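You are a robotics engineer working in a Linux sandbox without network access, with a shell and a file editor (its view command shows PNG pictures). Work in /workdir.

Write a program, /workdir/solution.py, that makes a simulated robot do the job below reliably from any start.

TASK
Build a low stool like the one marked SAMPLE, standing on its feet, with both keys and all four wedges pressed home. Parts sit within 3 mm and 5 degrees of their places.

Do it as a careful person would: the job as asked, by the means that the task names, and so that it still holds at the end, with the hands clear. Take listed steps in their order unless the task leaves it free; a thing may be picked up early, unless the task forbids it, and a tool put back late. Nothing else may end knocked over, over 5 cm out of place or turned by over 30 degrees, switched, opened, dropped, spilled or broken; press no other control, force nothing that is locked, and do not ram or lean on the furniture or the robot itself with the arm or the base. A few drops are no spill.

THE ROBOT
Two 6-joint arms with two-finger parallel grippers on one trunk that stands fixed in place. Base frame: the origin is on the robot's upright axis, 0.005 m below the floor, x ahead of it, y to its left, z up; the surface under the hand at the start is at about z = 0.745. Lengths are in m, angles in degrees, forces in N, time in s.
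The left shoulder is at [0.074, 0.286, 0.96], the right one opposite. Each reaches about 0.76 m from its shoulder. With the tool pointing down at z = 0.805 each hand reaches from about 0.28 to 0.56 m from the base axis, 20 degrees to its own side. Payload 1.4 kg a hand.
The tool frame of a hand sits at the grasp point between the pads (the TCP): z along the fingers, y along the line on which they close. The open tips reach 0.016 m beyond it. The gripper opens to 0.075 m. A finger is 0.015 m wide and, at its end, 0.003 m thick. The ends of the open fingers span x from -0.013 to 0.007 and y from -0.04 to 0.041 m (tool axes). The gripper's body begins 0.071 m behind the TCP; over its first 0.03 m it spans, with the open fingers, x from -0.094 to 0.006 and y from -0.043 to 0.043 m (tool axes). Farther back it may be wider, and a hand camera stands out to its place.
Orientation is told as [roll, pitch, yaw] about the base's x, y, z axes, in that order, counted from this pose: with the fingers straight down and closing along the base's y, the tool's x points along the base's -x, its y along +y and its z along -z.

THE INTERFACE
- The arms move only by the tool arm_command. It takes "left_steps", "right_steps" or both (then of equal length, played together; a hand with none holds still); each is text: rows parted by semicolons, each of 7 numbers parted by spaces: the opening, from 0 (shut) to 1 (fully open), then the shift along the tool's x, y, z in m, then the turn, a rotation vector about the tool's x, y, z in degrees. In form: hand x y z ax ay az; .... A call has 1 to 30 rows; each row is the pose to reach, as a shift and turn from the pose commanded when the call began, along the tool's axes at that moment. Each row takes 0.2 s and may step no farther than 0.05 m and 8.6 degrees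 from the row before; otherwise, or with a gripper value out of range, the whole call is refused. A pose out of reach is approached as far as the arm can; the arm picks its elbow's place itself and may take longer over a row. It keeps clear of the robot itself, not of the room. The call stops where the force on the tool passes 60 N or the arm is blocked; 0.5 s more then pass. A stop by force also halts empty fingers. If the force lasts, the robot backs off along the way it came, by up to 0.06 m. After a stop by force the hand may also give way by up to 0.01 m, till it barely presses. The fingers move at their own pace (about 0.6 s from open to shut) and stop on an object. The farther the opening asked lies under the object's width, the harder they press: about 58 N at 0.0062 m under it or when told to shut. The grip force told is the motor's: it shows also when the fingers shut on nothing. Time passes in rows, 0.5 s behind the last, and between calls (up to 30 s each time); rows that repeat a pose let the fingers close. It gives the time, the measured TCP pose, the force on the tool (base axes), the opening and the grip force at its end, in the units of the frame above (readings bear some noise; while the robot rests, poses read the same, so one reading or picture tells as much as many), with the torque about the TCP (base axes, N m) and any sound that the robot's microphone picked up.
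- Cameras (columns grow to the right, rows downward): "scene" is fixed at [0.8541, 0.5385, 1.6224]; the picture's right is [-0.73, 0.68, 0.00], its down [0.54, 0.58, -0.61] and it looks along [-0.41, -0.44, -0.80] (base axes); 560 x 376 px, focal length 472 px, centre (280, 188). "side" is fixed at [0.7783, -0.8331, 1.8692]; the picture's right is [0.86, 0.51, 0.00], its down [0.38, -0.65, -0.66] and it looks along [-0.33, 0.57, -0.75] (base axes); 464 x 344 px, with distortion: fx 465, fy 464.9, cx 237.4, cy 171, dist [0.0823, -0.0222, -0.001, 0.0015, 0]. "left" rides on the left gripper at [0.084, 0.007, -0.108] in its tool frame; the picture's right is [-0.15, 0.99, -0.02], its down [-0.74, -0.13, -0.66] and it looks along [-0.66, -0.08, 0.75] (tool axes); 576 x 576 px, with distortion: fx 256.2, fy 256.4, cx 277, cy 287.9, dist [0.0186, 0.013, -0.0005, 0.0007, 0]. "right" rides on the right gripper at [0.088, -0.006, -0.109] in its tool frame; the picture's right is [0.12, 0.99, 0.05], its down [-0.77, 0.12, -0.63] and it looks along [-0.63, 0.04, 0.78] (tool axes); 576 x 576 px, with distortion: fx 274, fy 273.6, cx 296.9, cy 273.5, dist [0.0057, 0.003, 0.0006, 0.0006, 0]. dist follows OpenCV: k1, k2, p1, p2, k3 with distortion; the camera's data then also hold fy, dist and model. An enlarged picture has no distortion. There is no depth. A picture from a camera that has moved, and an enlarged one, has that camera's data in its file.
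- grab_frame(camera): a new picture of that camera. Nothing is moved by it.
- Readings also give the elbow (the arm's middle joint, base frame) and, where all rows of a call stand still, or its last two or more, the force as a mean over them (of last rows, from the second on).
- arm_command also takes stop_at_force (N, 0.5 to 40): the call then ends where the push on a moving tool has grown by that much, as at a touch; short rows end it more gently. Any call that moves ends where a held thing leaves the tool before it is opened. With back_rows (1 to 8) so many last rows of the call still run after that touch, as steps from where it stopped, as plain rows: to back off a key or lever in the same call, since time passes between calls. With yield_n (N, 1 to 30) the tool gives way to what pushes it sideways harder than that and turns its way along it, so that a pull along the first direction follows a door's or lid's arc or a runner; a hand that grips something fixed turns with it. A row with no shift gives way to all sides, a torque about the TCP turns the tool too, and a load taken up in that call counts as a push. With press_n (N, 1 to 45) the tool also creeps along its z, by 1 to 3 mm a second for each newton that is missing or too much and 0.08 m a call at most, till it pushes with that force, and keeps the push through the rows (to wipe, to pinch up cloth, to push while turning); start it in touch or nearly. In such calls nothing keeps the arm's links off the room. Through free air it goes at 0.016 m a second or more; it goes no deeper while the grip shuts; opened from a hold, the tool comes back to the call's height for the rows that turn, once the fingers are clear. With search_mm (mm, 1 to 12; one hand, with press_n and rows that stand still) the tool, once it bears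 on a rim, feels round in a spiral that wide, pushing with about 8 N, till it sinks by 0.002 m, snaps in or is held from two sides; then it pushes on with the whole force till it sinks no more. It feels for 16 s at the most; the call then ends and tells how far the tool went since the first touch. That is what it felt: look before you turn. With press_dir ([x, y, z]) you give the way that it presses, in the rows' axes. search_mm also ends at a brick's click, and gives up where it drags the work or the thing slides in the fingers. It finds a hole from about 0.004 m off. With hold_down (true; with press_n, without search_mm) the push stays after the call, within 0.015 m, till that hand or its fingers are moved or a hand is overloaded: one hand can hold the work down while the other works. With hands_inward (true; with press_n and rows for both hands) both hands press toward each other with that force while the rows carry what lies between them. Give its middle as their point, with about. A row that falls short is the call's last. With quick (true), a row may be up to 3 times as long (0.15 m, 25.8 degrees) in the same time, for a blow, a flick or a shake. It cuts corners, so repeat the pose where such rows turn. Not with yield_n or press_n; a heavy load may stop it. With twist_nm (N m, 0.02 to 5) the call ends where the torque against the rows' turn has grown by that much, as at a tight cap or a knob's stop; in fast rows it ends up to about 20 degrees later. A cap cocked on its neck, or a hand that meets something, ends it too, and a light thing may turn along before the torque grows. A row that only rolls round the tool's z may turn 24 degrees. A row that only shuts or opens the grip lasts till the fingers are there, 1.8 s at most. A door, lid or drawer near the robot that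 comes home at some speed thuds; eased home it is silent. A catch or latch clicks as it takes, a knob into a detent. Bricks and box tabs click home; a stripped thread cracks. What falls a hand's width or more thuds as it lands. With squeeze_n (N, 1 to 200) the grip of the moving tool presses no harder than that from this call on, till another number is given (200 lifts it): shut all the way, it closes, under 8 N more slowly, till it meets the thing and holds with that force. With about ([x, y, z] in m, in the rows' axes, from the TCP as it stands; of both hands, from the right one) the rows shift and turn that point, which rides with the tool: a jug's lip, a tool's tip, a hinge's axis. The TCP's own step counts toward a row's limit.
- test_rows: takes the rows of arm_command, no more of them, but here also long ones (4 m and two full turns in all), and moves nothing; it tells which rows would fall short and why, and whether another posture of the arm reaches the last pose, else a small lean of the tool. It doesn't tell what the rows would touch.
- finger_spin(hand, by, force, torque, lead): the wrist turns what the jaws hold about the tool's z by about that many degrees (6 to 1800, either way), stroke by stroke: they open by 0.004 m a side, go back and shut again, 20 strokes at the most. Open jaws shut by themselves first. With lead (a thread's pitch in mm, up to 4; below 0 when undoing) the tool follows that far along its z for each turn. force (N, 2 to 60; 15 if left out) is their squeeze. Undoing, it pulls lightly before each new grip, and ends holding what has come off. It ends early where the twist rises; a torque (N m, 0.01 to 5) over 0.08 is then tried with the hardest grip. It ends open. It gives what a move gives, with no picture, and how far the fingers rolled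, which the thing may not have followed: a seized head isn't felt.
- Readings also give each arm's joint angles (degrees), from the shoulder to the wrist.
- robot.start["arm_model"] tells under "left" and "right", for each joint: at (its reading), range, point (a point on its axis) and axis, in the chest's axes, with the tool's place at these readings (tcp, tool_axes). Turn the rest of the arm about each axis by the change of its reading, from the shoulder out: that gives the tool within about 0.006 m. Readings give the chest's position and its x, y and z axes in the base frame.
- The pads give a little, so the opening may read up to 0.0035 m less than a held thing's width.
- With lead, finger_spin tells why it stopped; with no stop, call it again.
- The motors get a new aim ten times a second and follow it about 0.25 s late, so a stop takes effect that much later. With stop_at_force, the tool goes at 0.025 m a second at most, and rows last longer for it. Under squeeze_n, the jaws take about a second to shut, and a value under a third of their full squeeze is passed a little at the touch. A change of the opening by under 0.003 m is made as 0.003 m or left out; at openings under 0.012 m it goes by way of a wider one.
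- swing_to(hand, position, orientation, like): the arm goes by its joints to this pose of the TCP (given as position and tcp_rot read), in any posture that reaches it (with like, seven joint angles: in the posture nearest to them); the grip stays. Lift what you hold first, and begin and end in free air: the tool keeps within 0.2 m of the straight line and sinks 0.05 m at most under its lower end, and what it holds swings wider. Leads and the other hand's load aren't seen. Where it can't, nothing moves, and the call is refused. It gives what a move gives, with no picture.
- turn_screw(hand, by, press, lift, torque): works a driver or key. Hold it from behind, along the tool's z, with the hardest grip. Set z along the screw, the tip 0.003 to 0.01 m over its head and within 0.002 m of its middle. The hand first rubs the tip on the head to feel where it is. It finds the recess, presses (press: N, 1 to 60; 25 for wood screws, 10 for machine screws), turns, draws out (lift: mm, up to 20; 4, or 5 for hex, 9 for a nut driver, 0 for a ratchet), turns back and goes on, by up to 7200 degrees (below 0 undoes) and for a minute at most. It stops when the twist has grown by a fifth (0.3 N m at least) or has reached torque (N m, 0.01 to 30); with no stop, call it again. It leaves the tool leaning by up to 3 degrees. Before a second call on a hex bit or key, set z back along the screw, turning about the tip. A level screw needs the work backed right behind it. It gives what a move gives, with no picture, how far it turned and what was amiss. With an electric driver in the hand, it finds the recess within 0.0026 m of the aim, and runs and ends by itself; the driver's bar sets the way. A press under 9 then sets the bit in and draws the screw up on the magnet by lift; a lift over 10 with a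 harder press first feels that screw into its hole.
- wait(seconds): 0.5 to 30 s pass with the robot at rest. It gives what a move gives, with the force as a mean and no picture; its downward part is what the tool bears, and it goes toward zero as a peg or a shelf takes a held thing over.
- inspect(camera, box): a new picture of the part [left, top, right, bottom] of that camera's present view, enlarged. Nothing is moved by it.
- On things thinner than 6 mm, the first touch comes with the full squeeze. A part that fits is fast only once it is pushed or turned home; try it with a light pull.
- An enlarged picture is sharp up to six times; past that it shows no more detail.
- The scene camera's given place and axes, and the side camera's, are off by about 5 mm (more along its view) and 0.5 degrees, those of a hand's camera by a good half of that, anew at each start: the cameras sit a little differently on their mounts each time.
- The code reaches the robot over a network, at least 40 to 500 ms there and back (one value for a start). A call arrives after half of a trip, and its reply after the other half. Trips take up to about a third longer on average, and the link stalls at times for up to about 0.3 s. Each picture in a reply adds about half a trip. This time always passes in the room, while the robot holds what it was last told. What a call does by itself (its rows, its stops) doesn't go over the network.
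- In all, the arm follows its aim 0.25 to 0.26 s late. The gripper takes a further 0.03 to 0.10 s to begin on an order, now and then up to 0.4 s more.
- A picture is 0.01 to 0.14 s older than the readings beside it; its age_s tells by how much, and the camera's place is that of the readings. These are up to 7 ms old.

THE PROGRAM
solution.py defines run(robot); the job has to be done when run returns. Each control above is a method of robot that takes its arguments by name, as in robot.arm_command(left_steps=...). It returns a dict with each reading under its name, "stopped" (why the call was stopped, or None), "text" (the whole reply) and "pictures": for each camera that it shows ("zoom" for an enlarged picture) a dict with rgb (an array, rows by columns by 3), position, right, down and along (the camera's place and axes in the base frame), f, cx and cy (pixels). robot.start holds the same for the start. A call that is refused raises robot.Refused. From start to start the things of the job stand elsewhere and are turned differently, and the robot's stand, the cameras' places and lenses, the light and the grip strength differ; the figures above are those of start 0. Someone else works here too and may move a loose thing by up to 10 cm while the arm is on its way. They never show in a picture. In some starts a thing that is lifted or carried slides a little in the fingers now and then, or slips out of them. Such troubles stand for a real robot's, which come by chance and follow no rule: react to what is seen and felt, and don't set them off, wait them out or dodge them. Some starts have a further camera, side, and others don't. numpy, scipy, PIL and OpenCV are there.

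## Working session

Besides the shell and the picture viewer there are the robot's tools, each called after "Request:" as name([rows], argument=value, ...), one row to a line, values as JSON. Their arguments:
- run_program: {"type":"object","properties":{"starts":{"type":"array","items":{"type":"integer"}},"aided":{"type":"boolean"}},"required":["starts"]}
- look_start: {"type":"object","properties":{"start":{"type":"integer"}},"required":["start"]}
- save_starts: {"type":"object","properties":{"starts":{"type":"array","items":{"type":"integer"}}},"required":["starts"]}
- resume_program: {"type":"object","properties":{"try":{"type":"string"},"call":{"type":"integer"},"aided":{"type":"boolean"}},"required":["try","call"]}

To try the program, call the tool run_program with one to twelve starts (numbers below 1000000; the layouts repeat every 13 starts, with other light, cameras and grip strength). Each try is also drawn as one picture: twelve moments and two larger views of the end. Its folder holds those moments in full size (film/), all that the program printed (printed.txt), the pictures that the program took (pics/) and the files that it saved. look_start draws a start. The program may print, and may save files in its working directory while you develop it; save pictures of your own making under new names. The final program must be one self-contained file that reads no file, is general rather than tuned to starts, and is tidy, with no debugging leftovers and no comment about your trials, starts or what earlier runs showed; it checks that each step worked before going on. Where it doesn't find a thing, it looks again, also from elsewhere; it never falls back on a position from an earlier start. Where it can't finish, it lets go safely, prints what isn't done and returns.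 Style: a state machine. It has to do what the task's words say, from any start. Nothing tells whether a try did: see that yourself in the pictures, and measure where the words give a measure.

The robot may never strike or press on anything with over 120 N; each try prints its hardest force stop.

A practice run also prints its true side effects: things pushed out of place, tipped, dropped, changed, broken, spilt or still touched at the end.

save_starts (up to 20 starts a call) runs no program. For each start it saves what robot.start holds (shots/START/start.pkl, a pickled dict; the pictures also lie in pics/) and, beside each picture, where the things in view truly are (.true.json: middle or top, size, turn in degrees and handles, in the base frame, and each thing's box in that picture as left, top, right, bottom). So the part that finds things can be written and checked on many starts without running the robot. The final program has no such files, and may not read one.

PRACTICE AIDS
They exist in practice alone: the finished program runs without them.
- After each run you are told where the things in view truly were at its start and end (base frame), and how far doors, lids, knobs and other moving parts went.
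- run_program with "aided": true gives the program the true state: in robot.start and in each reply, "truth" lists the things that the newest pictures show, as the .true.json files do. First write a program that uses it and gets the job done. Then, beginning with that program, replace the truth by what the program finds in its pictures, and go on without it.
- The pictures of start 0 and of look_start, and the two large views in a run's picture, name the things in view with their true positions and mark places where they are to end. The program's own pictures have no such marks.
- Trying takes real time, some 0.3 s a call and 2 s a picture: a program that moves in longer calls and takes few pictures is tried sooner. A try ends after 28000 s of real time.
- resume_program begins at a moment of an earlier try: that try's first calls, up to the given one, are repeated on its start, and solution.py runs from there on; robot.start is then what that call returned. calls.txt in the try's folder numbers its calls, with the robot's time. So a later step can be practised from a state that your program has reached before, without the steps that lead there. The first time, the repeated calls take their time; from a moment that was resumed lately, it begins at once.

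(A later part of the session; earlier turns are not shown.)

View /workdir/all_scene.png

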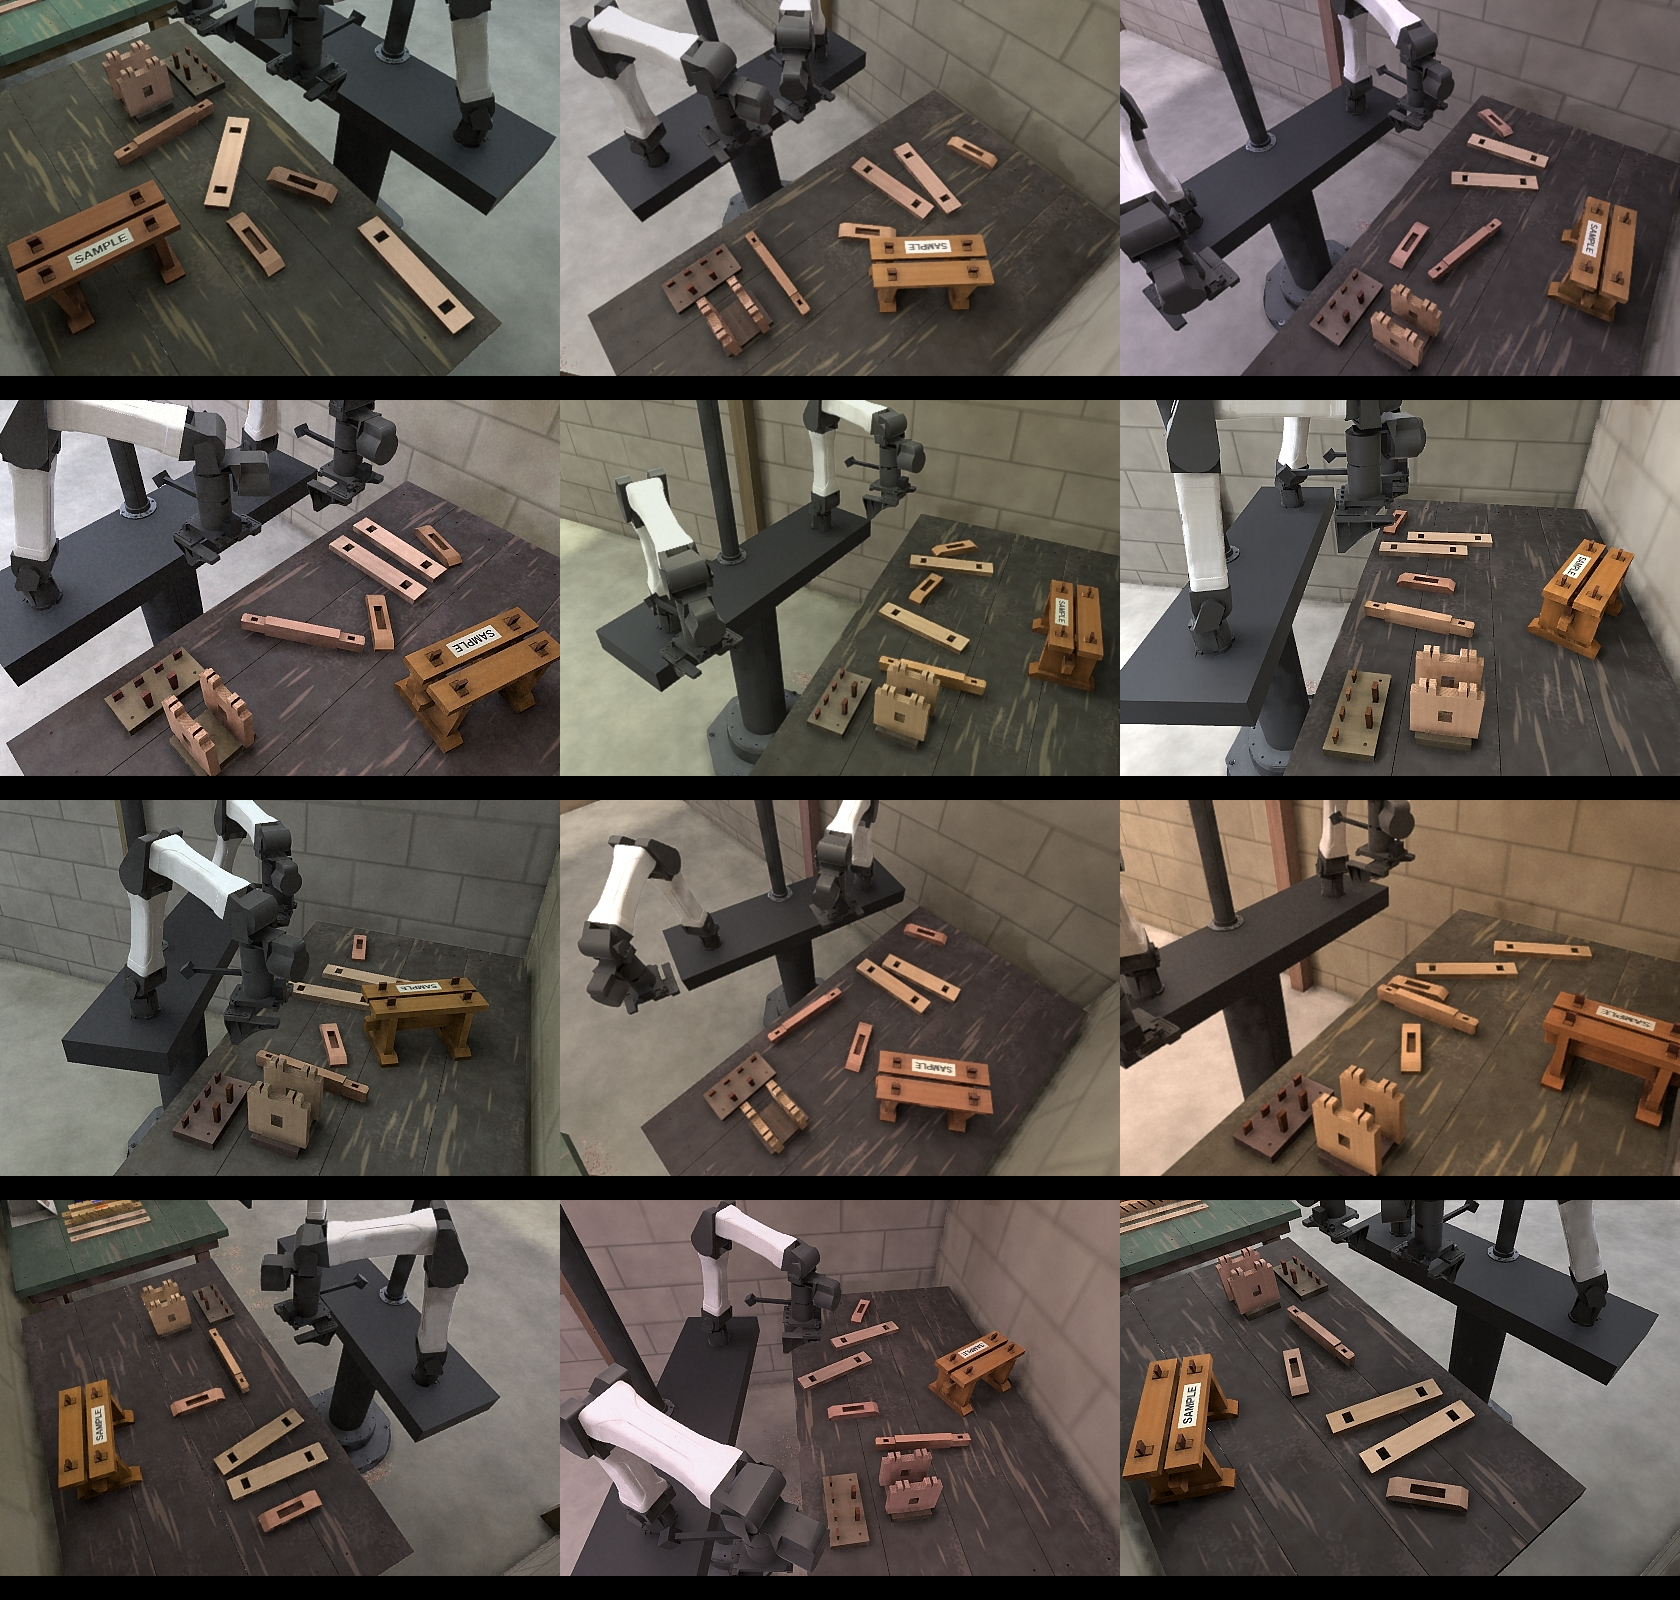

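```bash
cd /workdir; cat > solution.py <<'EOF'
import numpy as np, time
from PIL import Image
def run(robot):
    print(robot.start.keys())
    print(robot.start.get('truth'))
    def z(cam, box, name):
        r = robot.inspect(camera=cam, box=box)
        p = r['pictures']['zoom']
        print(name, r['text'][:400], {k:(v if k!='rgb' else v.shape) for k,v in p.items()})
        Image.fromarray(p['rgb']).save(name+'.png')
    z('scene',[0,170,200,345],'z_sample')
    z('scene',[95,30,230,125],'z_rack')
    z('side',[330,165,464,295],'z_sample2')
    z('side',[130,225,320,340],'z_rack2')
    z('right',[50,190,230,370],'z_ends')
    z('right',[30,40,260,210],'z_keys')
    z('right',[200,170,380,350],'z_str')
    z('left',[255,160,395,300],'z_foot')
    z('left',[0,280,140,420],'z_end2')
    r = robot.grab_frame(camera='right'); print(r.keys(), r['text'])
    r = robot.arm_command(right_steps='1 0 0 -0.01 0 0 0'); print(r.keys(), r['text'], r['pictures'].keys())
    r = robot.test_rows(right_steps='1 0 0 -0.01 0 0 0; 1 -0.5 0 0 0 0 0'); print(r.keys(), r['text'])
    r = robot.wait(seconds=0.5); print(r.keys(), r['text'])
EOF
```

```text
(no output)
```

Request:
run_program(starts=[0], aided=true)

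```text
start 0: the program ran to its end; ended at 5 s after 13 calls; force stops 0; side effects: none; picture: runs/002_start0/film.png
truly, at the start (base frame, m): stool stretcher middle [0.498, -0.254, 0.767], turned 179.0 degrees; stool end middle [0.473, -0.36, 0.822], turned -96.0 degrees; stool foot middle [0.365, 0.092, 0.757], turned -157.0 degrees; seat board middle [0.44, -0.082, 0.754], turned 40.0 degrees; tusk key middle [0.341, -0.376, 0.78], turned -96.0 degrees; stool end middle [0.465, -0.439, 0.822], turned -96.0 degrees; stool foot middle [0.546, 0.133, 0.757], turned 173.0 degrees; seat board middle [0.358, 0.399, 0.754], turned 81.0 degrees; tusk key middle [0.334, -0.435, 0.78], turned -96.0 degrees; tenon wedge middle [0.291, -0.324, 0.771], turned -96.0 degrees; tenon wedge middle [0.286, -0.371, 0.771], turned -96.0 degrees; tenon wedge middle [0.281, -0.418, 0.771], turned -96.0 degrees; tenon wedge middle [0.276, -0.466, 0.771], turned -96.0 degrees
truly, at the end (base frame, m): stool stretcher middle [0.498, -0.254, 0.767], turned 179.0 degrees; stool end middle [0.473, -0.36, 0.822], turned -96.0 degrees; stool foot middle [0.365, 0.092, 0.757], turned -157.0 degrees; seat board middle [0.44, -0.082, 0.754], turned 40.0 degrees; tusk key middle [0.341, -0.376, 0.78], turned -96.0 degrees; stool end middle [0.465, -0.439, 0.822], turned -96.0 degrees; stool foot middle [0.546, 0.133, 0.757], turned 173.0 degrees; seat board middle [0.358, 0.399, 0.754], turned 81.0 degrees; tusk key middle [0.334, -0.435, 0.78], turned -96.0 degrees; tenon wedge middle [0.291, -0.324, 0.771], turned -96.0 degrees; tenon wedge middle [0.286, -0.371, 0.771], turned -96.0 degrees; tenon wedge middle [0.281, -0.418, 0.771], turned -96.0 degrees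; tenon wedge middle [0.276, -0.466, 0.771], turned -96.0 degrees
ft_force', 'left_moment', 'left_width', 'left_grasp_force', 'left_joint angles', 'left_elbow', 'right_position', 'right_tcp_rot', 'right_ft_force', 'right_moment', 'right_width', 'right_grasp_force', 'right_joint angles', 'right_elbow', "right joints allow a turn about the tool's z of", 'chest position', 'chest axes', 'truth', 'pictures']) time: 4.2
left_position: [0.2718, 0.0366, 0.9669]
left_tcp_rot: [-0.1, -0.5, -0.6]
left_ft_force: [0.0, -0.8, 0.7]
left_moment: [0.01, 0.01, -0.04]
left_width: 0.0749
left_grasp_force: 0.1
left_joint angles: [46.0, 20.7, 0.0, 82.8, 76.0, 90.3, 45.4]
left_elbow: [0.139, 0.218, 1.2071]
right_position: [0.3067, -0.2502, 0.9736]
right_tcp_rot: [0.6, -0.5, 0.4]
right_ft_force: [-1.0, -0.6, -1.5]
right_moment: [-0.04, -0.05, 0.01]
right_width: 0.0749
right_grasp_force: 0.0
right_joint angles: [9.5, 4.4, 0.0, 101.3, 73.7, 89.5, 9.0]
right_elbow: [0.1, -0.2931, 1.223]
right joints allow a turn about the tool's z of: [110.0, -130.0]
chest position: [-0.0002, -0.0, 0.9601]
chest axes: [[1.0, 0.0, 0.0], [0.0, 1.0, 0.0], [0.0, 0.0, 1.0]] dict_keys([])
dict_keys(['stopped', 'text', 'right hand would fall short', 'truth', 'pictures']) right hand would fall short: row 2 (row 2: joint 4 at its end (1 is at the shoulder); short by 0.361 m and 0.0 degrees; no clear posture reaches the last pose from here)
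dict_keys(['stopped', 'text', 'time', 'left_position', 'left_tcp_rot', 'left_ft_force', 'left_mean force', 'left_moment', 'left_width', 'left_grasp_force', 'left_joint angles', 'left_elbow', 'right_position', 'right_tcp_rot', 'right_ft_force', 'right_mean force', 'right_moment', 'right_width', 'right_grasp_force', 'right_joint angles', 'right_elbow', 'chest position', 'chest axes', 'truth', 'pictures']) time: 5.4
left_position: [0.2718, 0.0366, 0.9669]
left_tcp_rot: [-0.1, -0.5, -0.6]
left_ft_force: [-0.3, -1.2, 0.2]
left_mean force: [0.24, -0.03, 0.11]
left_moment: [-0.02, -0.01, 0.02]
left_width: 0.0749
left_grasp_force: 0.1
left_joint angles: [46.0, 20.7, 0.0, 82.8, 76.0, 90.3, 45.4]
left_elbow: [0.139, 0.218, 1.2071]
right_position: [0.3055, -0.2504, 0.9739]
right_tcp_rot: [0.6, -0.2, 0.4]
right_ft_force: [-2.1, 0.1, -0.5]
right_mean force: [-1.79, -0.24, -1.8]
right_moment: [-0.03, 0.01, -0.01]
right_width: 0.0749
right_grasp_force: 0.0
right_joint angles: [9.5, 4.4, 0.0, 101.3, 74.0, 89.5, 9.0]
right_elbow: [0.1, -0.2931, 1.223]
chest position: [-0.0002, -0.0, 0.9601]
chest axes: [[1.0, 0.0, 0.0], [0.0, 1.0, 0.0], [0.0, 0.0, 1.0]]
```

```bash
cd /workdir; ls -R runs | head -80; cut -c1-700 runs/002_start0/printed.txt | head -60; cat runs/002_start0/calls.txt
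```

```text
runs:
002_start0

runs/002_start0:
calls.txt
film
film.png
pics
printed.txt
solution.py
z_end2.png
z_ends.png
z_foot.png
z_keys.png
z_rack.png
z_rack2.png
z_sample.png
z_sample2.png
z_str.png

runs/002_start0/film:
00_0s.png
01_0s.png
02_0s.png
03_5s.png
04_5s.png
05_5s.png
06_5s.png
07_5s.png
08_5s.png
09_5s.png
10_5s.png
11_5s.png

runs/002_start0/pics:
000_left.json
000_left.png
000_right.json
000_right.png
000_scene.json
000_scene.png
000_side.json
000_side.png
001_zoom.json
001_zoom.png
002_zoom.json
002_zoom.png
003_zoom.json
003_zoom.png
004_zoom.json
004_zoom.png
005_zoom.json
005_zoom.png
006_zoom.json
006_zoom.png
007_zoom.json
007_zoom.png
008_zoom.json
008_zoom.png
009_zoom.json
009_zoom.png
010_right.json
010_right.png
dict_keys(['stopped', 'text', 'time', 'left_position', 'left_tcp_rot', 'left_ft_force', 'left_moment', 'left_width', 'left_grasp_force', 'left_joint angles', 'left_elbow', 'right_position', 'right_tcp_rot', 'right_ft_force', 'right_moment', 'right_width', 'right_grasp_force', 'right_joint angles', 'right_elbow', 'chest position', 'chest axes', 'truth', 'pictures', 'arm_model'])
[{'name': 'stool stretcher', 'centre': [0.498, -0.254, 0.767], 'size': [0.279, 0.024, 0.043], 'yaw': 179.0, 'tilt': 0, 'foot_top_z': [0.745, 0.788]}, {'name': 'stool end', 'centre': [0.473, -0.36, 0.822], 'size': [0.02, 0.124, 0.146], 'yaw': -96.0, 'tilt': 0, 'foot_top_z': [0.749, 0.895]}, {'name': 'stool foot', 'centre': [0.365, 0.092, 0.757], 'size': [0.042, 0.162, 0.024], 'yaw': -157.0, 'tilt': 0, 'foot_top_z': [0.745, 0.769]}, {'name': 'seat board', 'centre': [0.44, -0.082, 0.754], 'size': [0.277, 0.055, 0.018], 'yaw': 40.0, 'tilt': 0, 'foot_top_z': [0.745, 0.763]}, {'name': 'tusk key', 'centre': [0.341, -0.376, 0.78], 'size': [0.017, 0.01, 0.063], 'yaw':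 -96.0, 'tilt': 0, 'foot_top_z': 
z_sample 2.15 times; it has an f, cx and cy of its own {'position': array([0.8541, 0.5385, 1.6224]), 'right': array([-0.7306,  0.6828,  0.    ]), 'down': array([ 0.543 ,  0.581 , -0.6063]), 'along': array([-0.414 , -0.443 , -0.7952]), 'f': 1015.0, 'cx': 601.6, 'cy': 38.7, 'age_s': 0.085, 'rgb': (376, 560, 3)}
z_rack 3.96 times; it has an f, cx and cy of its own {'position': array([0.8541, 0.5385, 1.6224]), 'right': array([-0.7306,  0.6828,  0.    ]), 'down': array([ 0.543 ,  0.581 , -0.6063]), 'along': array([-0.414 , -0.443 , -0.7952]), 'f': 1869.8, 'cx': 745.1, 'cy': 625.3, 'age_s': 0.104, 'rgb': (376, 560, 3)}
z_sample2 2.70 times; it has an f, cx and cy of its own {'position': array([ 0.7783, -0.8331,  1.8692]), 'right': array([0.8624, 0.5063, 0.    ]), 'down': array([ 0.382 , -0.6506, -0.6563]), 'along': array([-0.3323,  0.566 , -0.7545]), 'f': 1255.2, 'cx': -169.6, 'cy': 15.9, 'age_s': 0.097, 'rgb': (348, 464, 3)}
z_rack2 2.45 times; it has an f, cx and cy of its own {'position': array([ 0.7783, -0.8331,  1.8692]), 'right': array([0.8624, 0.5063, 0.    ]), 'down': array([ 0.382 , -0.6506, -0.6563]), 'along': array([-0.3323,  0.566 , -0.7545]), 'f': 1140.3, 'cx': 262.3, 'cy': -83.7, 'age_s': 0.099, 'rgb': (348, 464, 3)}
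z_ends 3.20 times; it has an f, cx and cy of its own {'position': array([ 0.2168, -0.2574,  1.0741]), 'right': array([-0.1245,  0.9914, -0.041 ]), 'down': array([0.7667, 0.1223, 0.6303]), 'along': array([ 0.6299,  0.047 , -0.7753]), 'f': 876.3, 'cx': 787.7, 'cy': 267.3, 'age_s': 0.104, 'rgb': (576, 576, 3)}
z_keys 2.52 times; it has an f, cx and cy of its own {'position': array([ 0.2168, -0.2574,  1.0741]), 'right': array([-0.1245,  0.9914, -0.041 ]), 'down': array([0.7667, 0.1223, 0.6303]), 'along': array([ 0.6299,  0.047 , -0.7753]), 'f': 691.4, 'cx': 668.9, 'cy': 661.5, 'age_s': 0.082, 'rgb': (576, 576, 3)}
z_str 3.20 times; it has an f, cx and cy of its own {'position': array([ 0.2168, -0.2574,  1.0741]), 'right': array([-0.1245,  0.9914, -0.041 ]), 'down': array([0.7667, 0.1223, 0.6303]), 'along': array([ 0.6299,  0.047 , -0.7753]), 'f': 875.9, 'cx': 310.1, 'cy': 331.2, 'age_s': 0.08, 'rgb': (576, 576, 3)}
z_foot 4.13 times; it has an f, cx and cy of its own {'position': array([0.1874, 0.045 , 1.0744]), 'right': array([0.1599, 0.987 , 0.0202]), 'down': array([ 0.733 , -0.1324,  0.6672]), 'along': array([ 0.6612, -0.092 , -0.7445]), 'f': 1058.9, 'cx': 91.0, 'cy': 525.4, 'age_s': 0.091, 'rgb': (576, 576, 3)}
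z_end2 4.16 times; it has an f, cx and cy of its own {'position': array([0.1874, 0.045 , 1.0744]), 'right': array([0.1599, 0.987 , 0.0202]), 'down': array([ 0.733 , -0.1324,  0.6672]), 'along': array([ 0.6612, -0.092 , -0.7445]), 'f': 1066.8, 'cx': 1127.9, 'cy': 32.6, 'age_s': 0.089, 'rgb': (576, 576, 3)}
dict_keys(['stopped', 'text', 'taken', 'truth', 'pictures']) taken
dict_keys(['stopped', 'text', 'time', 'left_position', 'left_tcp_rot', 'left_ft_force', 'left_moment', 'left_width', 'left_grasp_force', 'left_joint angles', 'left_elbow', 'right_position', 'right_tcp_rot', 'right_ft_force', 'right_moment', 'right_width', 'right_grasp_force', 'right_joint angles', 'right_elbow', "right joints allow a turn about the tool's z of", 'chest position', 'chest axes', 'truth', 'pictures']) time: 4.2
left_position: [0.2718, 0.0366, 0.9669]
left_tcp_rot: [-0.1, -0.5, -0.6]
left_ft_force: [0.0, -0.8, 0.7]
left_moment: [0.01, 0.01, -0.04]
left_width: 0.0749
left_grasp_force: 0.1
left_joint angles: [46.0, 20.7, 0.0, 82.8, 76.0, 90.3, 45.4]
left_elbow: [0.139, 0.218, 1.2071]
right_position: [0.3067, -0.2502, 0.9736]
right_tcp_rot: [0.6, -0.5, 0.4]
right_ft_force: [-1.0, -0.6, -1.5]
right_moment: [-0.04, -0.05, 0.01]
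right_width: 0.0749
right_grasp_force: 0.0
right_joint angles: [9.5, 4.4, 0.0, 101.3, 73.7, 89.5, 9.0]
right_elbow: [0.1, -0.2931, 1.223]
right joints allow a turn about the tool's z of: [110.0, -130.0]
chest position: [-0.0002, -0.0, 0.9601]
chest axes: [[1.0, 0.0, 0.0], [0.0, 1.0, 0.0], [0.0, 0.0, 1.0]] dict_keys([])
dict_keys(['stopped', 'text', 'right hand would fall short', 'truth', 'pictures']) right hand would fall short: row 2 (row 2: joint 4 at its end (1 is at the shoulder); short by 0.361 m and 0.0 degrees; no clear posture reaches the last pose from here)
dict_keys(['stopped', 'text', 'time', 'left_position', 'left_tcp_rot', 'left_ft_force', 'left_mean force', 'left_moment', 'left_width', 'left_grasp_force', 'left_joint angles', 'left_elbow', 'right_position', 'right_tcp_rot', 'right_ft_force', 'right_mean force', 'right_moment', 'right_width', 'right_grasp_force', 'right_joint angles', 'right_elbow', 'chest position', 'chest axes', 'truth', 'pictures']) time: 5.4
left_position: [0.2718, 0.0366, 0.9669]
left_tcp_rot: [-0.1, -0.5, -0.6]
left_ft_force: [-0.3, -1.2, 0.2]
left_mean force: [0.24, -0.03, 0.11]
left_moment: [-0.02, -0.01, 0.02]
left_width: 0.0749
left_grasp_force: 0.1
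left_joint angles: [46.0, 20.7, 0.0, 82.8, 76.0, 90.3, 45.4]
left_elbow: [0.139, 0.218, 1.2071]
right_position: [0.3055, -0.2504, 0.9739]
right_tcp_rot: [0.6, -0.2, 0.4]
right_ft_force: [-2.1, 0.1, -0.5]
right_mean force: [-1.79, -0.24, -1.8]
right_moment: [-0.03, 0.01, -0.01]
right_width: 0.0749
right_grasp_force: 0.0
right_joint angles: [9.5, 4.4, 0.0, 101.3, 74.0, 89.5, 9.0]
right_elbow: [0.1, -0.2931, 1.223]
chest position: [-0.0002, -0.0, 0.9601]
chest axes: [[1.0, 0.0, 0.0], [0.0, 1.0, 0.0], [0.0, 0.0, 1.0]]
1 0.2 s inspect
2 0.5 s inspect
3 0.8 s inspect
4 1.1 s inspect
5 1.4 s inspect
6 1.7 s inspect
7 2.1 s inspect
8 2.5 s inspect
9 2.9 s inspect
10 3.3 s grab_frame
11 4.2 s arm_command
12 4.3 s test_rows
13 5.4 s wait
```

```bash
cd /workdir; cat > mont.py <<'EOF'
import sys
from PIL import Image
def mont(files,out,cols=3,w=560):
    ims=[Image.open(f).convert('RGB') if isinstance(f,str) else f for f in files]
    ims=[m.resize((w,int(w*m.size[1]/m.size[0])),Image.LANCZOS) for m in ims]
    rows=[ims[i:i+cols] for i in range(0,len(ims),cols)]
    H=sum(max(m.size[1] for m in r) for r in rows)
    W=Image.new('RGB',(w*min(cols,len(ims)),H));y=0
    for r in rows:
        for i,m in enumerate(r): W.paste(m,(i*w,y))
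        y+=max(m.size[1] for m in r)
    W.save(out)
if __name__=='__main__':
    mont(sys.argv[4:],sys.argv[1],int(sys.argv[2]),int(sys.argv[3]))
EOF
cd runs/002_start0; python3 ../../mont.py /workdir/m.png 3 560 z_sample.png z_sample2.png z_rack.png z_ends.png z_keys.png z_str.png z_foot.png z_end2.png z_rack2.png
```

```text
(no output)
```

View /workdir/m.png

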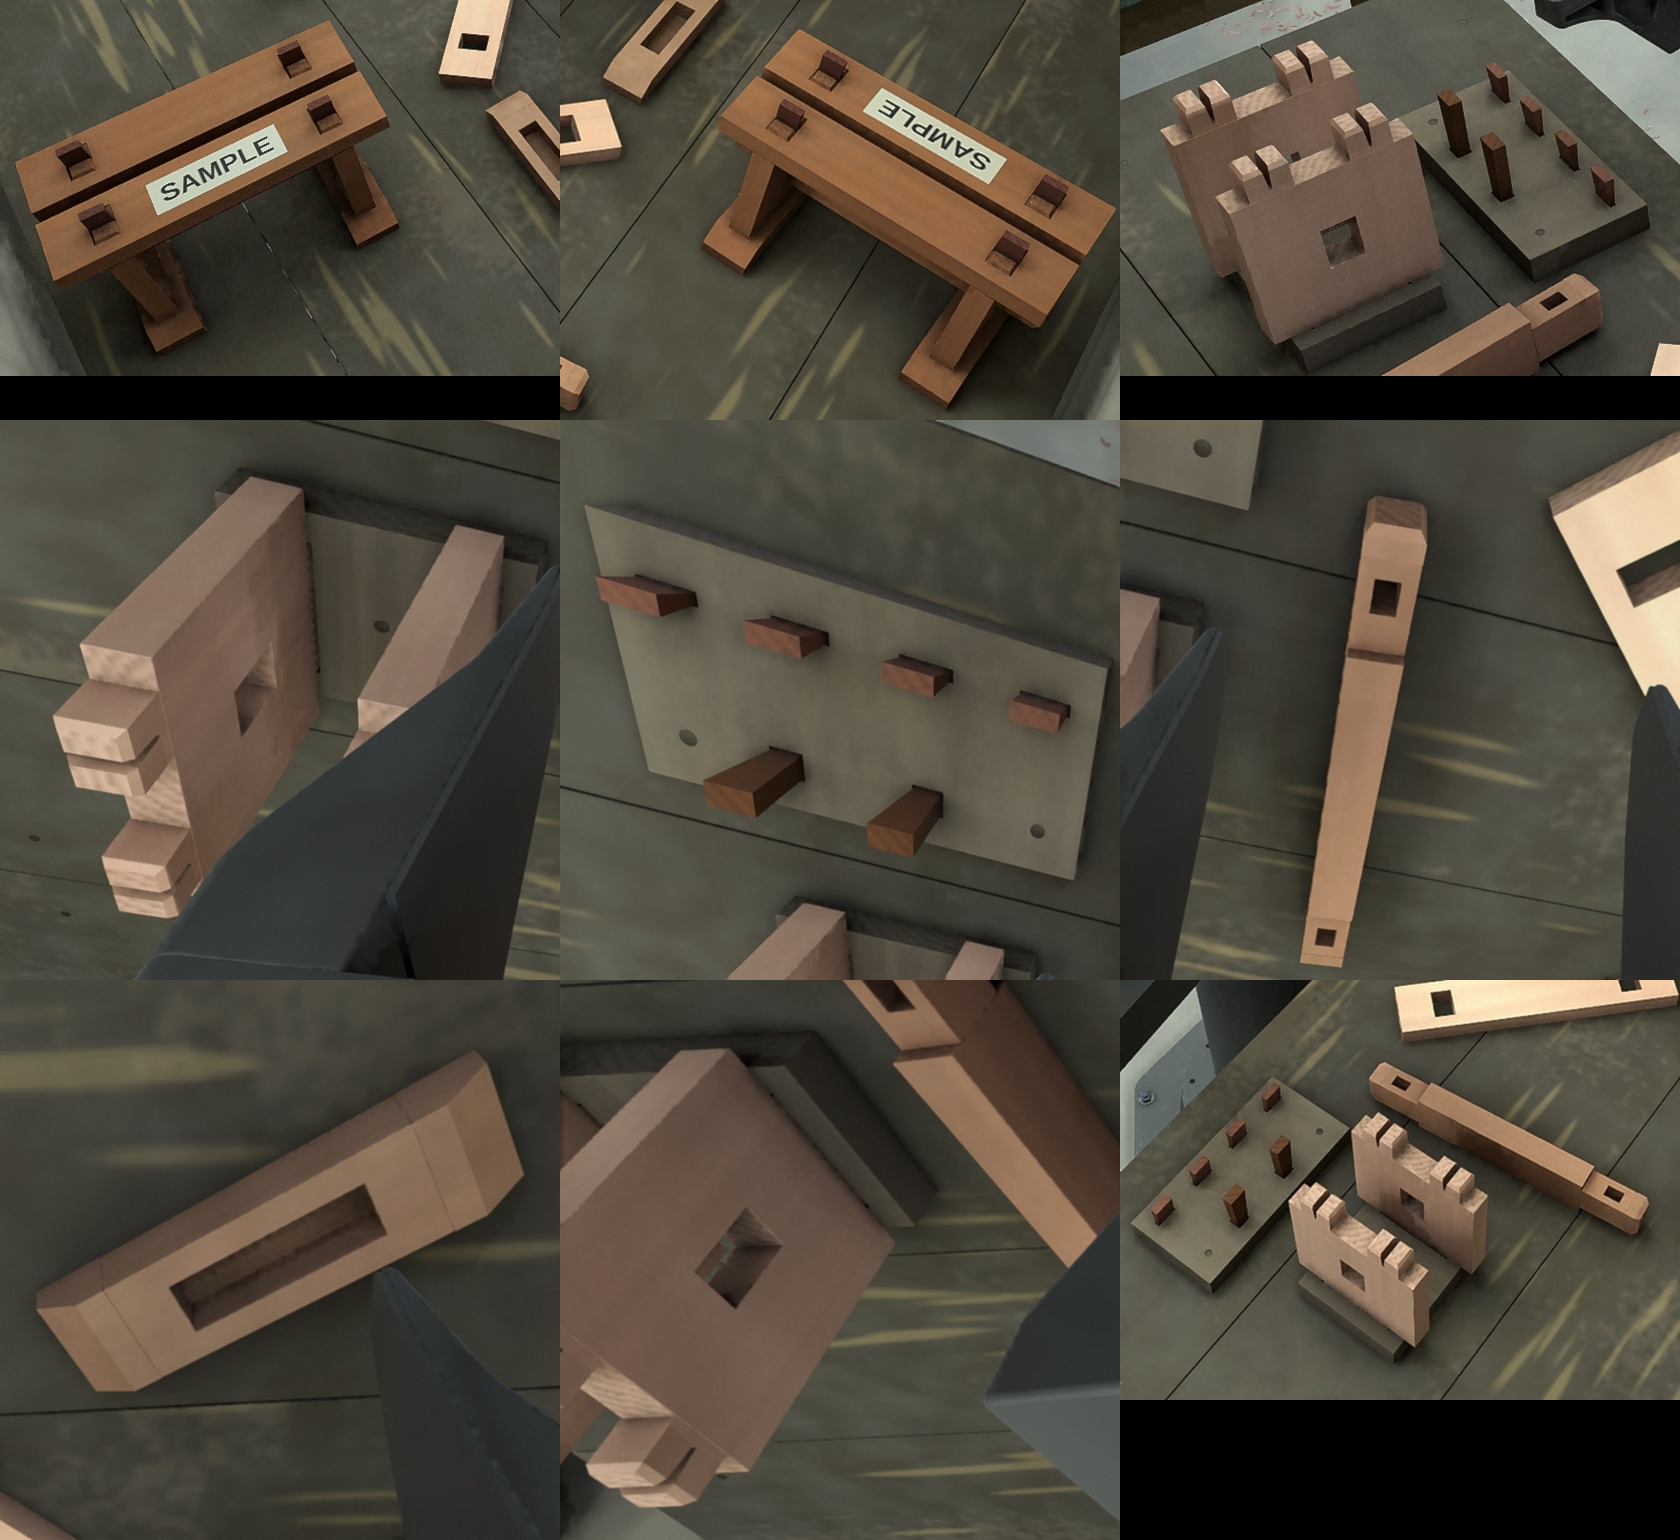

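Request:
save_starts(starts=[13,14,15,16,17,18,19,20,21,22,23,24,25,26,27,28,29,30,31,32])

```text
shots/13: start.pkl, pics/000_scene.true.json, pics/000_right.true.json, pics/000_left.true.json, pics/000_side.true.json
shots/14: start.pkl, pics/000_scene.true.json, pics/000_right.true.json, pics/000_left.true.json, pics/000_side.true.json
shots/15: start.pkl, pics/000_scene.true.json, pics/000_right.true.json, pics/000_left.true.json, pics/000_side.true.json
shots/16: start.pkl, pics/000_scene.true.json, pics/000_right.true.json, pics/000_left.true.json, pics/000_side.true.json
shots/17: start.pkl, pics/000_scene.true.json, pics/000_right.true.json, pics/000_left.true.json, pics/000_side.true.json
shots/18: start.pkl, pics/000_scene.true.json, pics/000_right.true.json, pics/000_left.true.json, pics/000_side.true.json
shots/19: start.pkl, pics/000_scene.true.json, pics/000_right.true.json, pics/000_left.true.json, pics/000_side.true.json
shots/20: start.pkl, pics/000_scene.true.json, pics/000_right.true.json, pics/000_left.true.json, pics/000_side.true.json
shots/21: start.pkl, pics/000_scene.true.json, pics/000_right.true.json, pics/000_left.true.json, pics/000_side.true.json
shots/22: start.pkl, pics/000_scene.true.json, pics/000_right.true.json, pics/000_left.true.json, pics/000_side.true.json
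shots/23: start.pkl, pics/000_scene.true.json, pics/000_right.true.json, pics/000_left.true.json, pics/000_side.true.json
shots/24: start.pkl, pics/000_scene.true.json, pics/000_right.true.json, pics/000_left.true.json, pics/000_side.true.json
shots/25: start.pkl, pics/000_scene.true.json, pics/000_right.true.json, pics/000_left.true.json, pics/000_side.true.json
shots/26: start.pkl, pics/000_scene.true.json, pics/000_right.true.json, pics/000_left.true.json, pics/000_side.true.json
shots/27: start.pkl, pics/000_scene.true.json, pics/000_right.true.json, pics/000_left.true.json, pics/000_side.true.json
shots/28: start.pkl, pics/000_scene.true.json, pics/000_right.true.json, pics/000_left.true.json, pics/000_side.true.json
shots/29: start.pkl, pics/000_scene.true.json, pics/000_right.true.json, pics/000_left.true.json, pics/000_side.true.json
shots/30: start.pkl, pics/000_scene.true.json, pics/000_right.true.json, pics/000_left.true.json, pics/000_side.true.json
shots/31: start.pkl, pics/000_scene.true.json, pics/000_right.true.json, pics/000_left.true.json, pics/000_side.true.json
shots/32: start.pkl, pics/000_scene.true.json, pics/000_right.true.json, pics/000_left.true.json, pics/000_side.true.json
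```

```bash
cd /workdir; cat > tr.py <<'EOF'
import json,glob,pickle
def truth(s):
    seen={}
    for f in sorted(glob.glob(f'/workdir/shots/{s}/pics/*.true.json')):
        for t in json.load(open(f))['things']:
            seen[(t['name'],tuple(t['centre']))]=t
    return [seen[k] for k in sorted(seen)]
def start(s): return pickle.load(open(f'/workdir/shots/{s}/start.pkl','rb'))
EOF
python3 -c "
from tr import *
import numpy as np
for s in (0,13,26,1,14,27,2,15,28):
    st=start(s)
    print('==',s,st['left_position'],[ (c,p['rgb'].shape[:2], p['position'].tolist(),p['f']) for c,p in st['pictures'].items()])
    print('  ',[(t['name'][-5:],t['centre'],t['yaw']) for t in truth(s)[:7]], truth(s)[0]['size'])
for s in range(33):
    st=start(s);print(s,[(c,p['position'].round(2).tolist(),p['f']) for c,p in st['pictures'].items() if c in('scene','side')], truth(s)[0]['size'][0], truth(s)[0]['foot_top_z'][0],len(truth(s)))
"
```

```text
== 0 [0.2718, 0.0367, 0.9669] [('scene', (376, 560), [0.8541, 0.5385, 1.6224], 472.4), ('right', (576, 576), [0.2169, -0.2573, 1.0741], 274.0), ('left', (576, 576), [0.1875, 0.0451, 1.0744], 256.2), ('side', (344, 464), [0.7783, -0.8331, 1.8692], 465.0)]
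   [('board', [0.358, 0.399, 0.754], 81.0), ('board', [0.44, -0.082, 0.754], 40.0), ('l end', [0.465, -0.439, 0.822], -96.0), ('l end', [0.473, -0.36, 0.822], -96.0), (' foot', [0.365, 0.092, 0.757], -157.0), (' foot', [0.546, 0.133, 0.757], 173.0), ('tcher', [0.498, -0.254, 0.767], 179.0)] [0.277, 0.055, 0.018]
== 13 [0.2739, 0.0222, 0.9669] [('scene', (376, 560), [0.6907, 0.6491, 1.6239], 395.2), ('right', (576, 576), [0.2139, -0.2742, 1.0718], 296.8), ('left', (576, 576), [0.1885, 0.0269, 1.0767], 264.2), ('side', (344, 464), [0.7724, -1.1377, 2.1537], 460.4)]
   [('board', [0.358, 0.399, 0.754], 81.0), ('board', [0.44, -0.083, 0.754], 40.0), ('l end', [0.465, -0.439, 0.822], -96.0), ('l end', [0.473, -0.36, 0.822], -96.0), (' foot', [0.365, 0.092, 0.757], -158.0), (' foot', [0.546, 0.133, 0.757], 173.0), ('tcher', [0.498, -0.254, 0.767], 179.0)] [0.277, 0.055, 0.018]
== 26 [0.2748, -0.0011, 0.9672] [('scene', (376, 560), [0.7965, -0.6579, 1.5016], 468.0), ('right', (576, 576), [0.2256, -0.2596, 1.0752], 306.8), ('left', (576, 576), [0.1871, 0.0048, 1.0761], 234.7), ('side', (344, 464), [-0.5652, -0.5506, 1.6711], 469.6)]
   [('board', [0.358, 0.399, 0.754], 81.0), ('board', [0.44, -0.082, 0.754], 40.0), ('l end', [0.465, -0.439, 0.822], -96.0), ('l end', [0.473, -0.36, 0.822], -96.0), (' foot', [0.365, 0.092, 0.757], -157.0), (' foot', [0.546, 0.133, 0.757], 173.0), ('tcher', [0.498, -0.254, 0.767], 179.0)] [0.277, 0.055, 0.018]
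== 1 [0.2718, 0.0403, 0.9598] [('scene', (376, 560), [0.87, -0.4133, 1.714], 389.6), ('right', (576, 576), [0.2086, -0.1849, 1.1279], 291.7), ('left', (576, 576), [0.1881, 0.0469, 1.0683], 231.1), ('side', (344, 464), [0.4565, -1.1125, 1.6772], 474.3)]
   [('board', [0.538, 0.144, 0.747], 3.0), ('board', [0.588, 0.245, 0.747], 165.0), ('l end', [0.534, -0.443, 0.812], -95.0), ('l end', [0.541, -0.368, 0.812], -95.0), (' foot', [0.591, -0.017, 0.75], 129.0), (' foot', [0.631, 0.421, 0.75], 98.0), ('tcher', [0.504, -0.264, 0.759], -7.0)] [0.264, 0.053, 0.017]
== 14 [0.2667, 0.0659, 0.9875] [('scene', (376, 560), [0.9346, 0.3881, 1.6948], 349.7), ('right', (576, 576), [0.2154, -0.1641, 1.0871], 305.3), ('left', (576, 576), [0.1823, 0.0789, 1.0936], 266.8), ('side', (344, 464), [0.5811, -0.6095, 1.6949], 314.0)]
   [('board', [0.538, 0.144, 0.747], 3.0), ('board', [0.588, 0.245, 0.747], 165.0), ('l end', [0.534, -0.443, 0.812], -95.0), ('l end', [0.541, -0.368, 0.812], -95.0), (' foot', [0.591, -0.017, 0.75], 129.0), (' foot', [0.631, 0.421, 0.75], 98.0), ('tcher', [0.504, -0.264, 0.759], -7.0)] [0.264, 0.053, 0.017]
== 27 [0.2647, 0.075, 0.9863] [('scene', (376, 560), [0.6092, -0.7125, 1.5929], 372.4), ('right', (576, 576), [0.2583, -0.2066, 1.0645], 273.4), ('left', (576, 576), [0.1812, 0.0802, 1.0934], 245.8), ('side', (344, 464), [0.9694, 0.4162, 1.6557], 318.4)]
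   [('board', [0.538, 0.144, 0.747], 3.0), ('board', [0.588, 0.245, 0.747], 165.0), ('l end', [0.534, -0.443, 0.812], -95.0), ('l end', [0.541, -0.368, 0.812], -95.0), (' foot', [0.591, -0.017, 0.75], 129.0), (' foot', [0.631, 0.421, 0.75], 98.0), ('tcher', [0.504, -0.264, 0.759], -7.0)] [0.264, 0.053, 0.017]
== 2 [0.3012, 0.2582, 0.9584] [('scene', (376, 560), [0.8381, -0.4091, 1.6512], 394.2), ('right', (576, 576), [0.2192, -0.3976, 1.0617], 273.8), ('left', (576, 576), [0.2152, 0.2626, 1.067], 274.1), ('side', (344, 464), [0.9058, 0.521, 1.7477], 391.1)]
   [('board', [0.493, 0.553, 0.746], 12.0), ('board', [0.53, 0.407, 0.746], 35.0), ('l end', [0.622, -0.1, 0.81], -83.0), ('l end', [0.631, -0.173, 0.81], -83.0), (' foot', [0.385, 0.656, 0.748], -111.0), (' foot', [0.477, 0.062, 0.748], 9.0), ('tcher', [0.605, 0.14, 0.758], -99.0)] [0.26, 0.052, 0.017]
== 15 [0.3141, 0.242, 0.9582] [('scene', (376, 560), [0.865, 0.5906, 1.7405], 395.5), ('right', (576, 576), [0.2162, -0.3949, 1.0897], 270.4), ('left', (576, 576), [0.2317, 0.2541, 1.0629], 253.6), ('side', (344, 464), [0.9792, -0.0807, 1.7406], 369.3)]
   [('board', [0.493, 0.553, 0.746], 12.0), ('board', [0.53, 0.407, 0.746], 35.0), ('l end', [0.622, -0.1, 0.81], -83.0), ('l end', [0.631, -0.173, 0.81], -83.0), (' foot', [0.385, 0.656, 0.748], -111.0), (' foot', [0.477, 0.062, 0.748], 9.0), ('tcher', [0.605, 0.14, 0.758], -99.0)] [0.26, 0.052, 0.017]
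== 28 [0.3462, 0.2799, 0.9584] [('scene', (376, 560), [0.9478, -0.4746, 1.5116], 457.2), ('right', (576, 576), [0.2205, -0.3929, 1.0624], 251.6), ('left', (576, 576), [0.2616, 0.2823, 1.0648], 227.1), ('side', (344, 464), [0.7175, 0.726, 1.7239], 326.5)]
   [('board', [0.493, 0.553, 0.746], 12.0), ('board', [0.53, 0.407, 0.746], 35.0), ('l end', [0.622, -0.1, 0.81], -83.0), ('l end', [0.631, -0.173, 0.81], -83.0), (' foot', [0.385, 0.656, 0.748], -111.0), (' foot', [0.477, 0.062, 0.748], 9.0), ('tcher', [0.605, 0.14, 0.758], -99.0)] [0.26, 0.052, 0.017]
0 [('scene', [0.85, 0.54, 1.62], 472.4), ('side', [0.78, -0.83, 1.87], 465.0)] 0.277 0.745 13
1 [('scene', [0.87, -0.41, 1.71], 389.6), ('side', [0.46, -1.11, 1.68], 474.3)] 0.264 0.738 13
2 [('scene', [0.84, -0.41, 1.65], 394.2), ('side', [0.91, 0.52, 1.75], 391.1)] 0.26 0.737 13
3 [('scene', [0.82, -0.43, 1.56], 459.8), ('side', [0.24, -1.17, 2.05], 465.0)] 0.267 0.734 13
4 [('scene', [0.99, -0.82, 1.73], 516.5), ('side', [0.66, 0.95, 1.53], 364.6)] 0.265 0.742 13
5 [('scene', [0.43, -0.82, 1.38], 403.3), ('side', [0.87, 0.61, 1.48], 346.8)] 0.264 0.736 13
6 [('scene', [0.55, -1.21, 1.56], 516.5), ('side', [-0.35, -0.5, 1.4], 440.7)] 0.27 0.739 13
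7 [('scene', [0.92, -0.3, 1.74], 333.8), ('side', [0.73, 0.55, 1.74], 335.7)] 0.278 0.746 13
8 [('scene', [1.0, -0.74, 1.48], 516.5), ('side', [0.79, -1.51, 1.86], 465.0)] 0.262 0.735 13
9 [('scene', [0.64, 0.66, 1.63], 359.3), ('side', [0.51, -0.77, 1.49], 346.3)] 0.263 0.735 13
10 [('scene', [0.43, -0.64, 1.63], 367.2), ('side', [0.92, -1.12, 2.13], 465.0)] 0.263 0.749 13
11 [('scene', [0.95, 0.51, 1.52], 416.9), ('side', [0.73, -0.8, 1.52], 380.2)] 0.271 0.745 13
12 [('scene', [0.95, -0.24, 1.66], 414.0), ('side', [0.52, 0.68, 1.66], 338.5)] 0.271 0.73 13
13 [('scene', [0.69, 0.65, 1.62], 395.2), ('side', [0.77, -1.14, 2.15], 460.4)] 0.277 0.745 13
14 [('scene', [0.93, 0.39, 1.69], 349.7), ('side', [0.58, -0.61, 1.69], 314.0)] 0.264 0.738 13
15 [('scene', [0.86, 0.59, 1.74], 395.5), ('side', [0.98, -0.08, 1.74], 369.3)] 0.26 0.737 13
16 [('scene', [0.86, 0.47, 1.69], 360.5), ('side', [0.73, -0.44, 1.69], 411.0)] 0.267 0.734 13
17 [('scene', [0.7, -0.71, 1.41], 473.4), ('side', [0.88, -1.35, 1.77], 479.0)] 0.265 0.742 13
18 [('scene', [0.71, 0.62, 1.59], 433.0), ('side', [0.56, -0.75, 1.46], 380.1)] 0.264 0.736 13
19 [('scene', [0.78, -0.48, 1.71], 398.0), ('side', [0.79, 0.34, 1.71], 329.0)] 0.27 0.739 13
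20 [('scene', [0.81, -0.52, 1.67], 345.1), ('side', [1.12, -0.93, 2.22], 465.0)] 0.278 0.746 13
21 [('scene', [0.81, -0.66, 1.61], 435.5), ('side', [0.52, -1.31, 2.1], 474.3)] 0.262 0.735 13
22 [('scene', [0.83, -0.66, 1.49], 432.5), ('side', [0.86, 0.55, 1.62], 344.5)] 0.263 0.735 13
23 [('scene', [0.58, -0.75, 1.46], 413.4), ('side', [0.93, -0.68, 1.95], 465.0)] 0.263 0.749 13
24 [('scene', [0.44, -1.03, 1.87], 485.2), ('side', [0.89, 0.45, 1.62], 316.0)] 0.271 0.745 13
25 [('scene', [0.84, 0.59, 1.64], 350.0), ('side', [0.77, -0.56, 1.64], 360.8)] 0.271 0.73 13
26 [('scene', [0.8, -0.66, 1.5], 468.0), ('side', [-0.57, -0.55, 1.67], 469.6)] 0.277 0.745 13
27 [('scene', [0.61, -0.71, 1.59], 372.4), ('side', [0.97, 0.42, 1.66], 318.4)] 0.264 0.738 13
28 [('scene', [0.95, -0.47, 1.51], 457.2), ('side', [0.72, 0.73, 1.72], 326.5)] 0.26 0.737 13
29 [('scene', [0.7, -0.91, 1.66], 516.5), ('side', [0.79, 0.52, 1.69], 303.9)] 0.267 0.734 13
30 [('scene', [0.75, 0.82, 1.64], 387.2), ('side', [0.69, -0.55, 1.64], 351.2)] 0.265 0.742 13
31 [('scene', [0.5, -0.79, 1.43], 418.3), ('side', [0.89, 0.35, 1.66], 348.7)] 0.264 0.736 13
32 [('scene', [0.86, 0.28, 1.7], 387.0), ('side', [0.65, -1.19, 1.57], 479.0)] 0.27 0.739 13
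```

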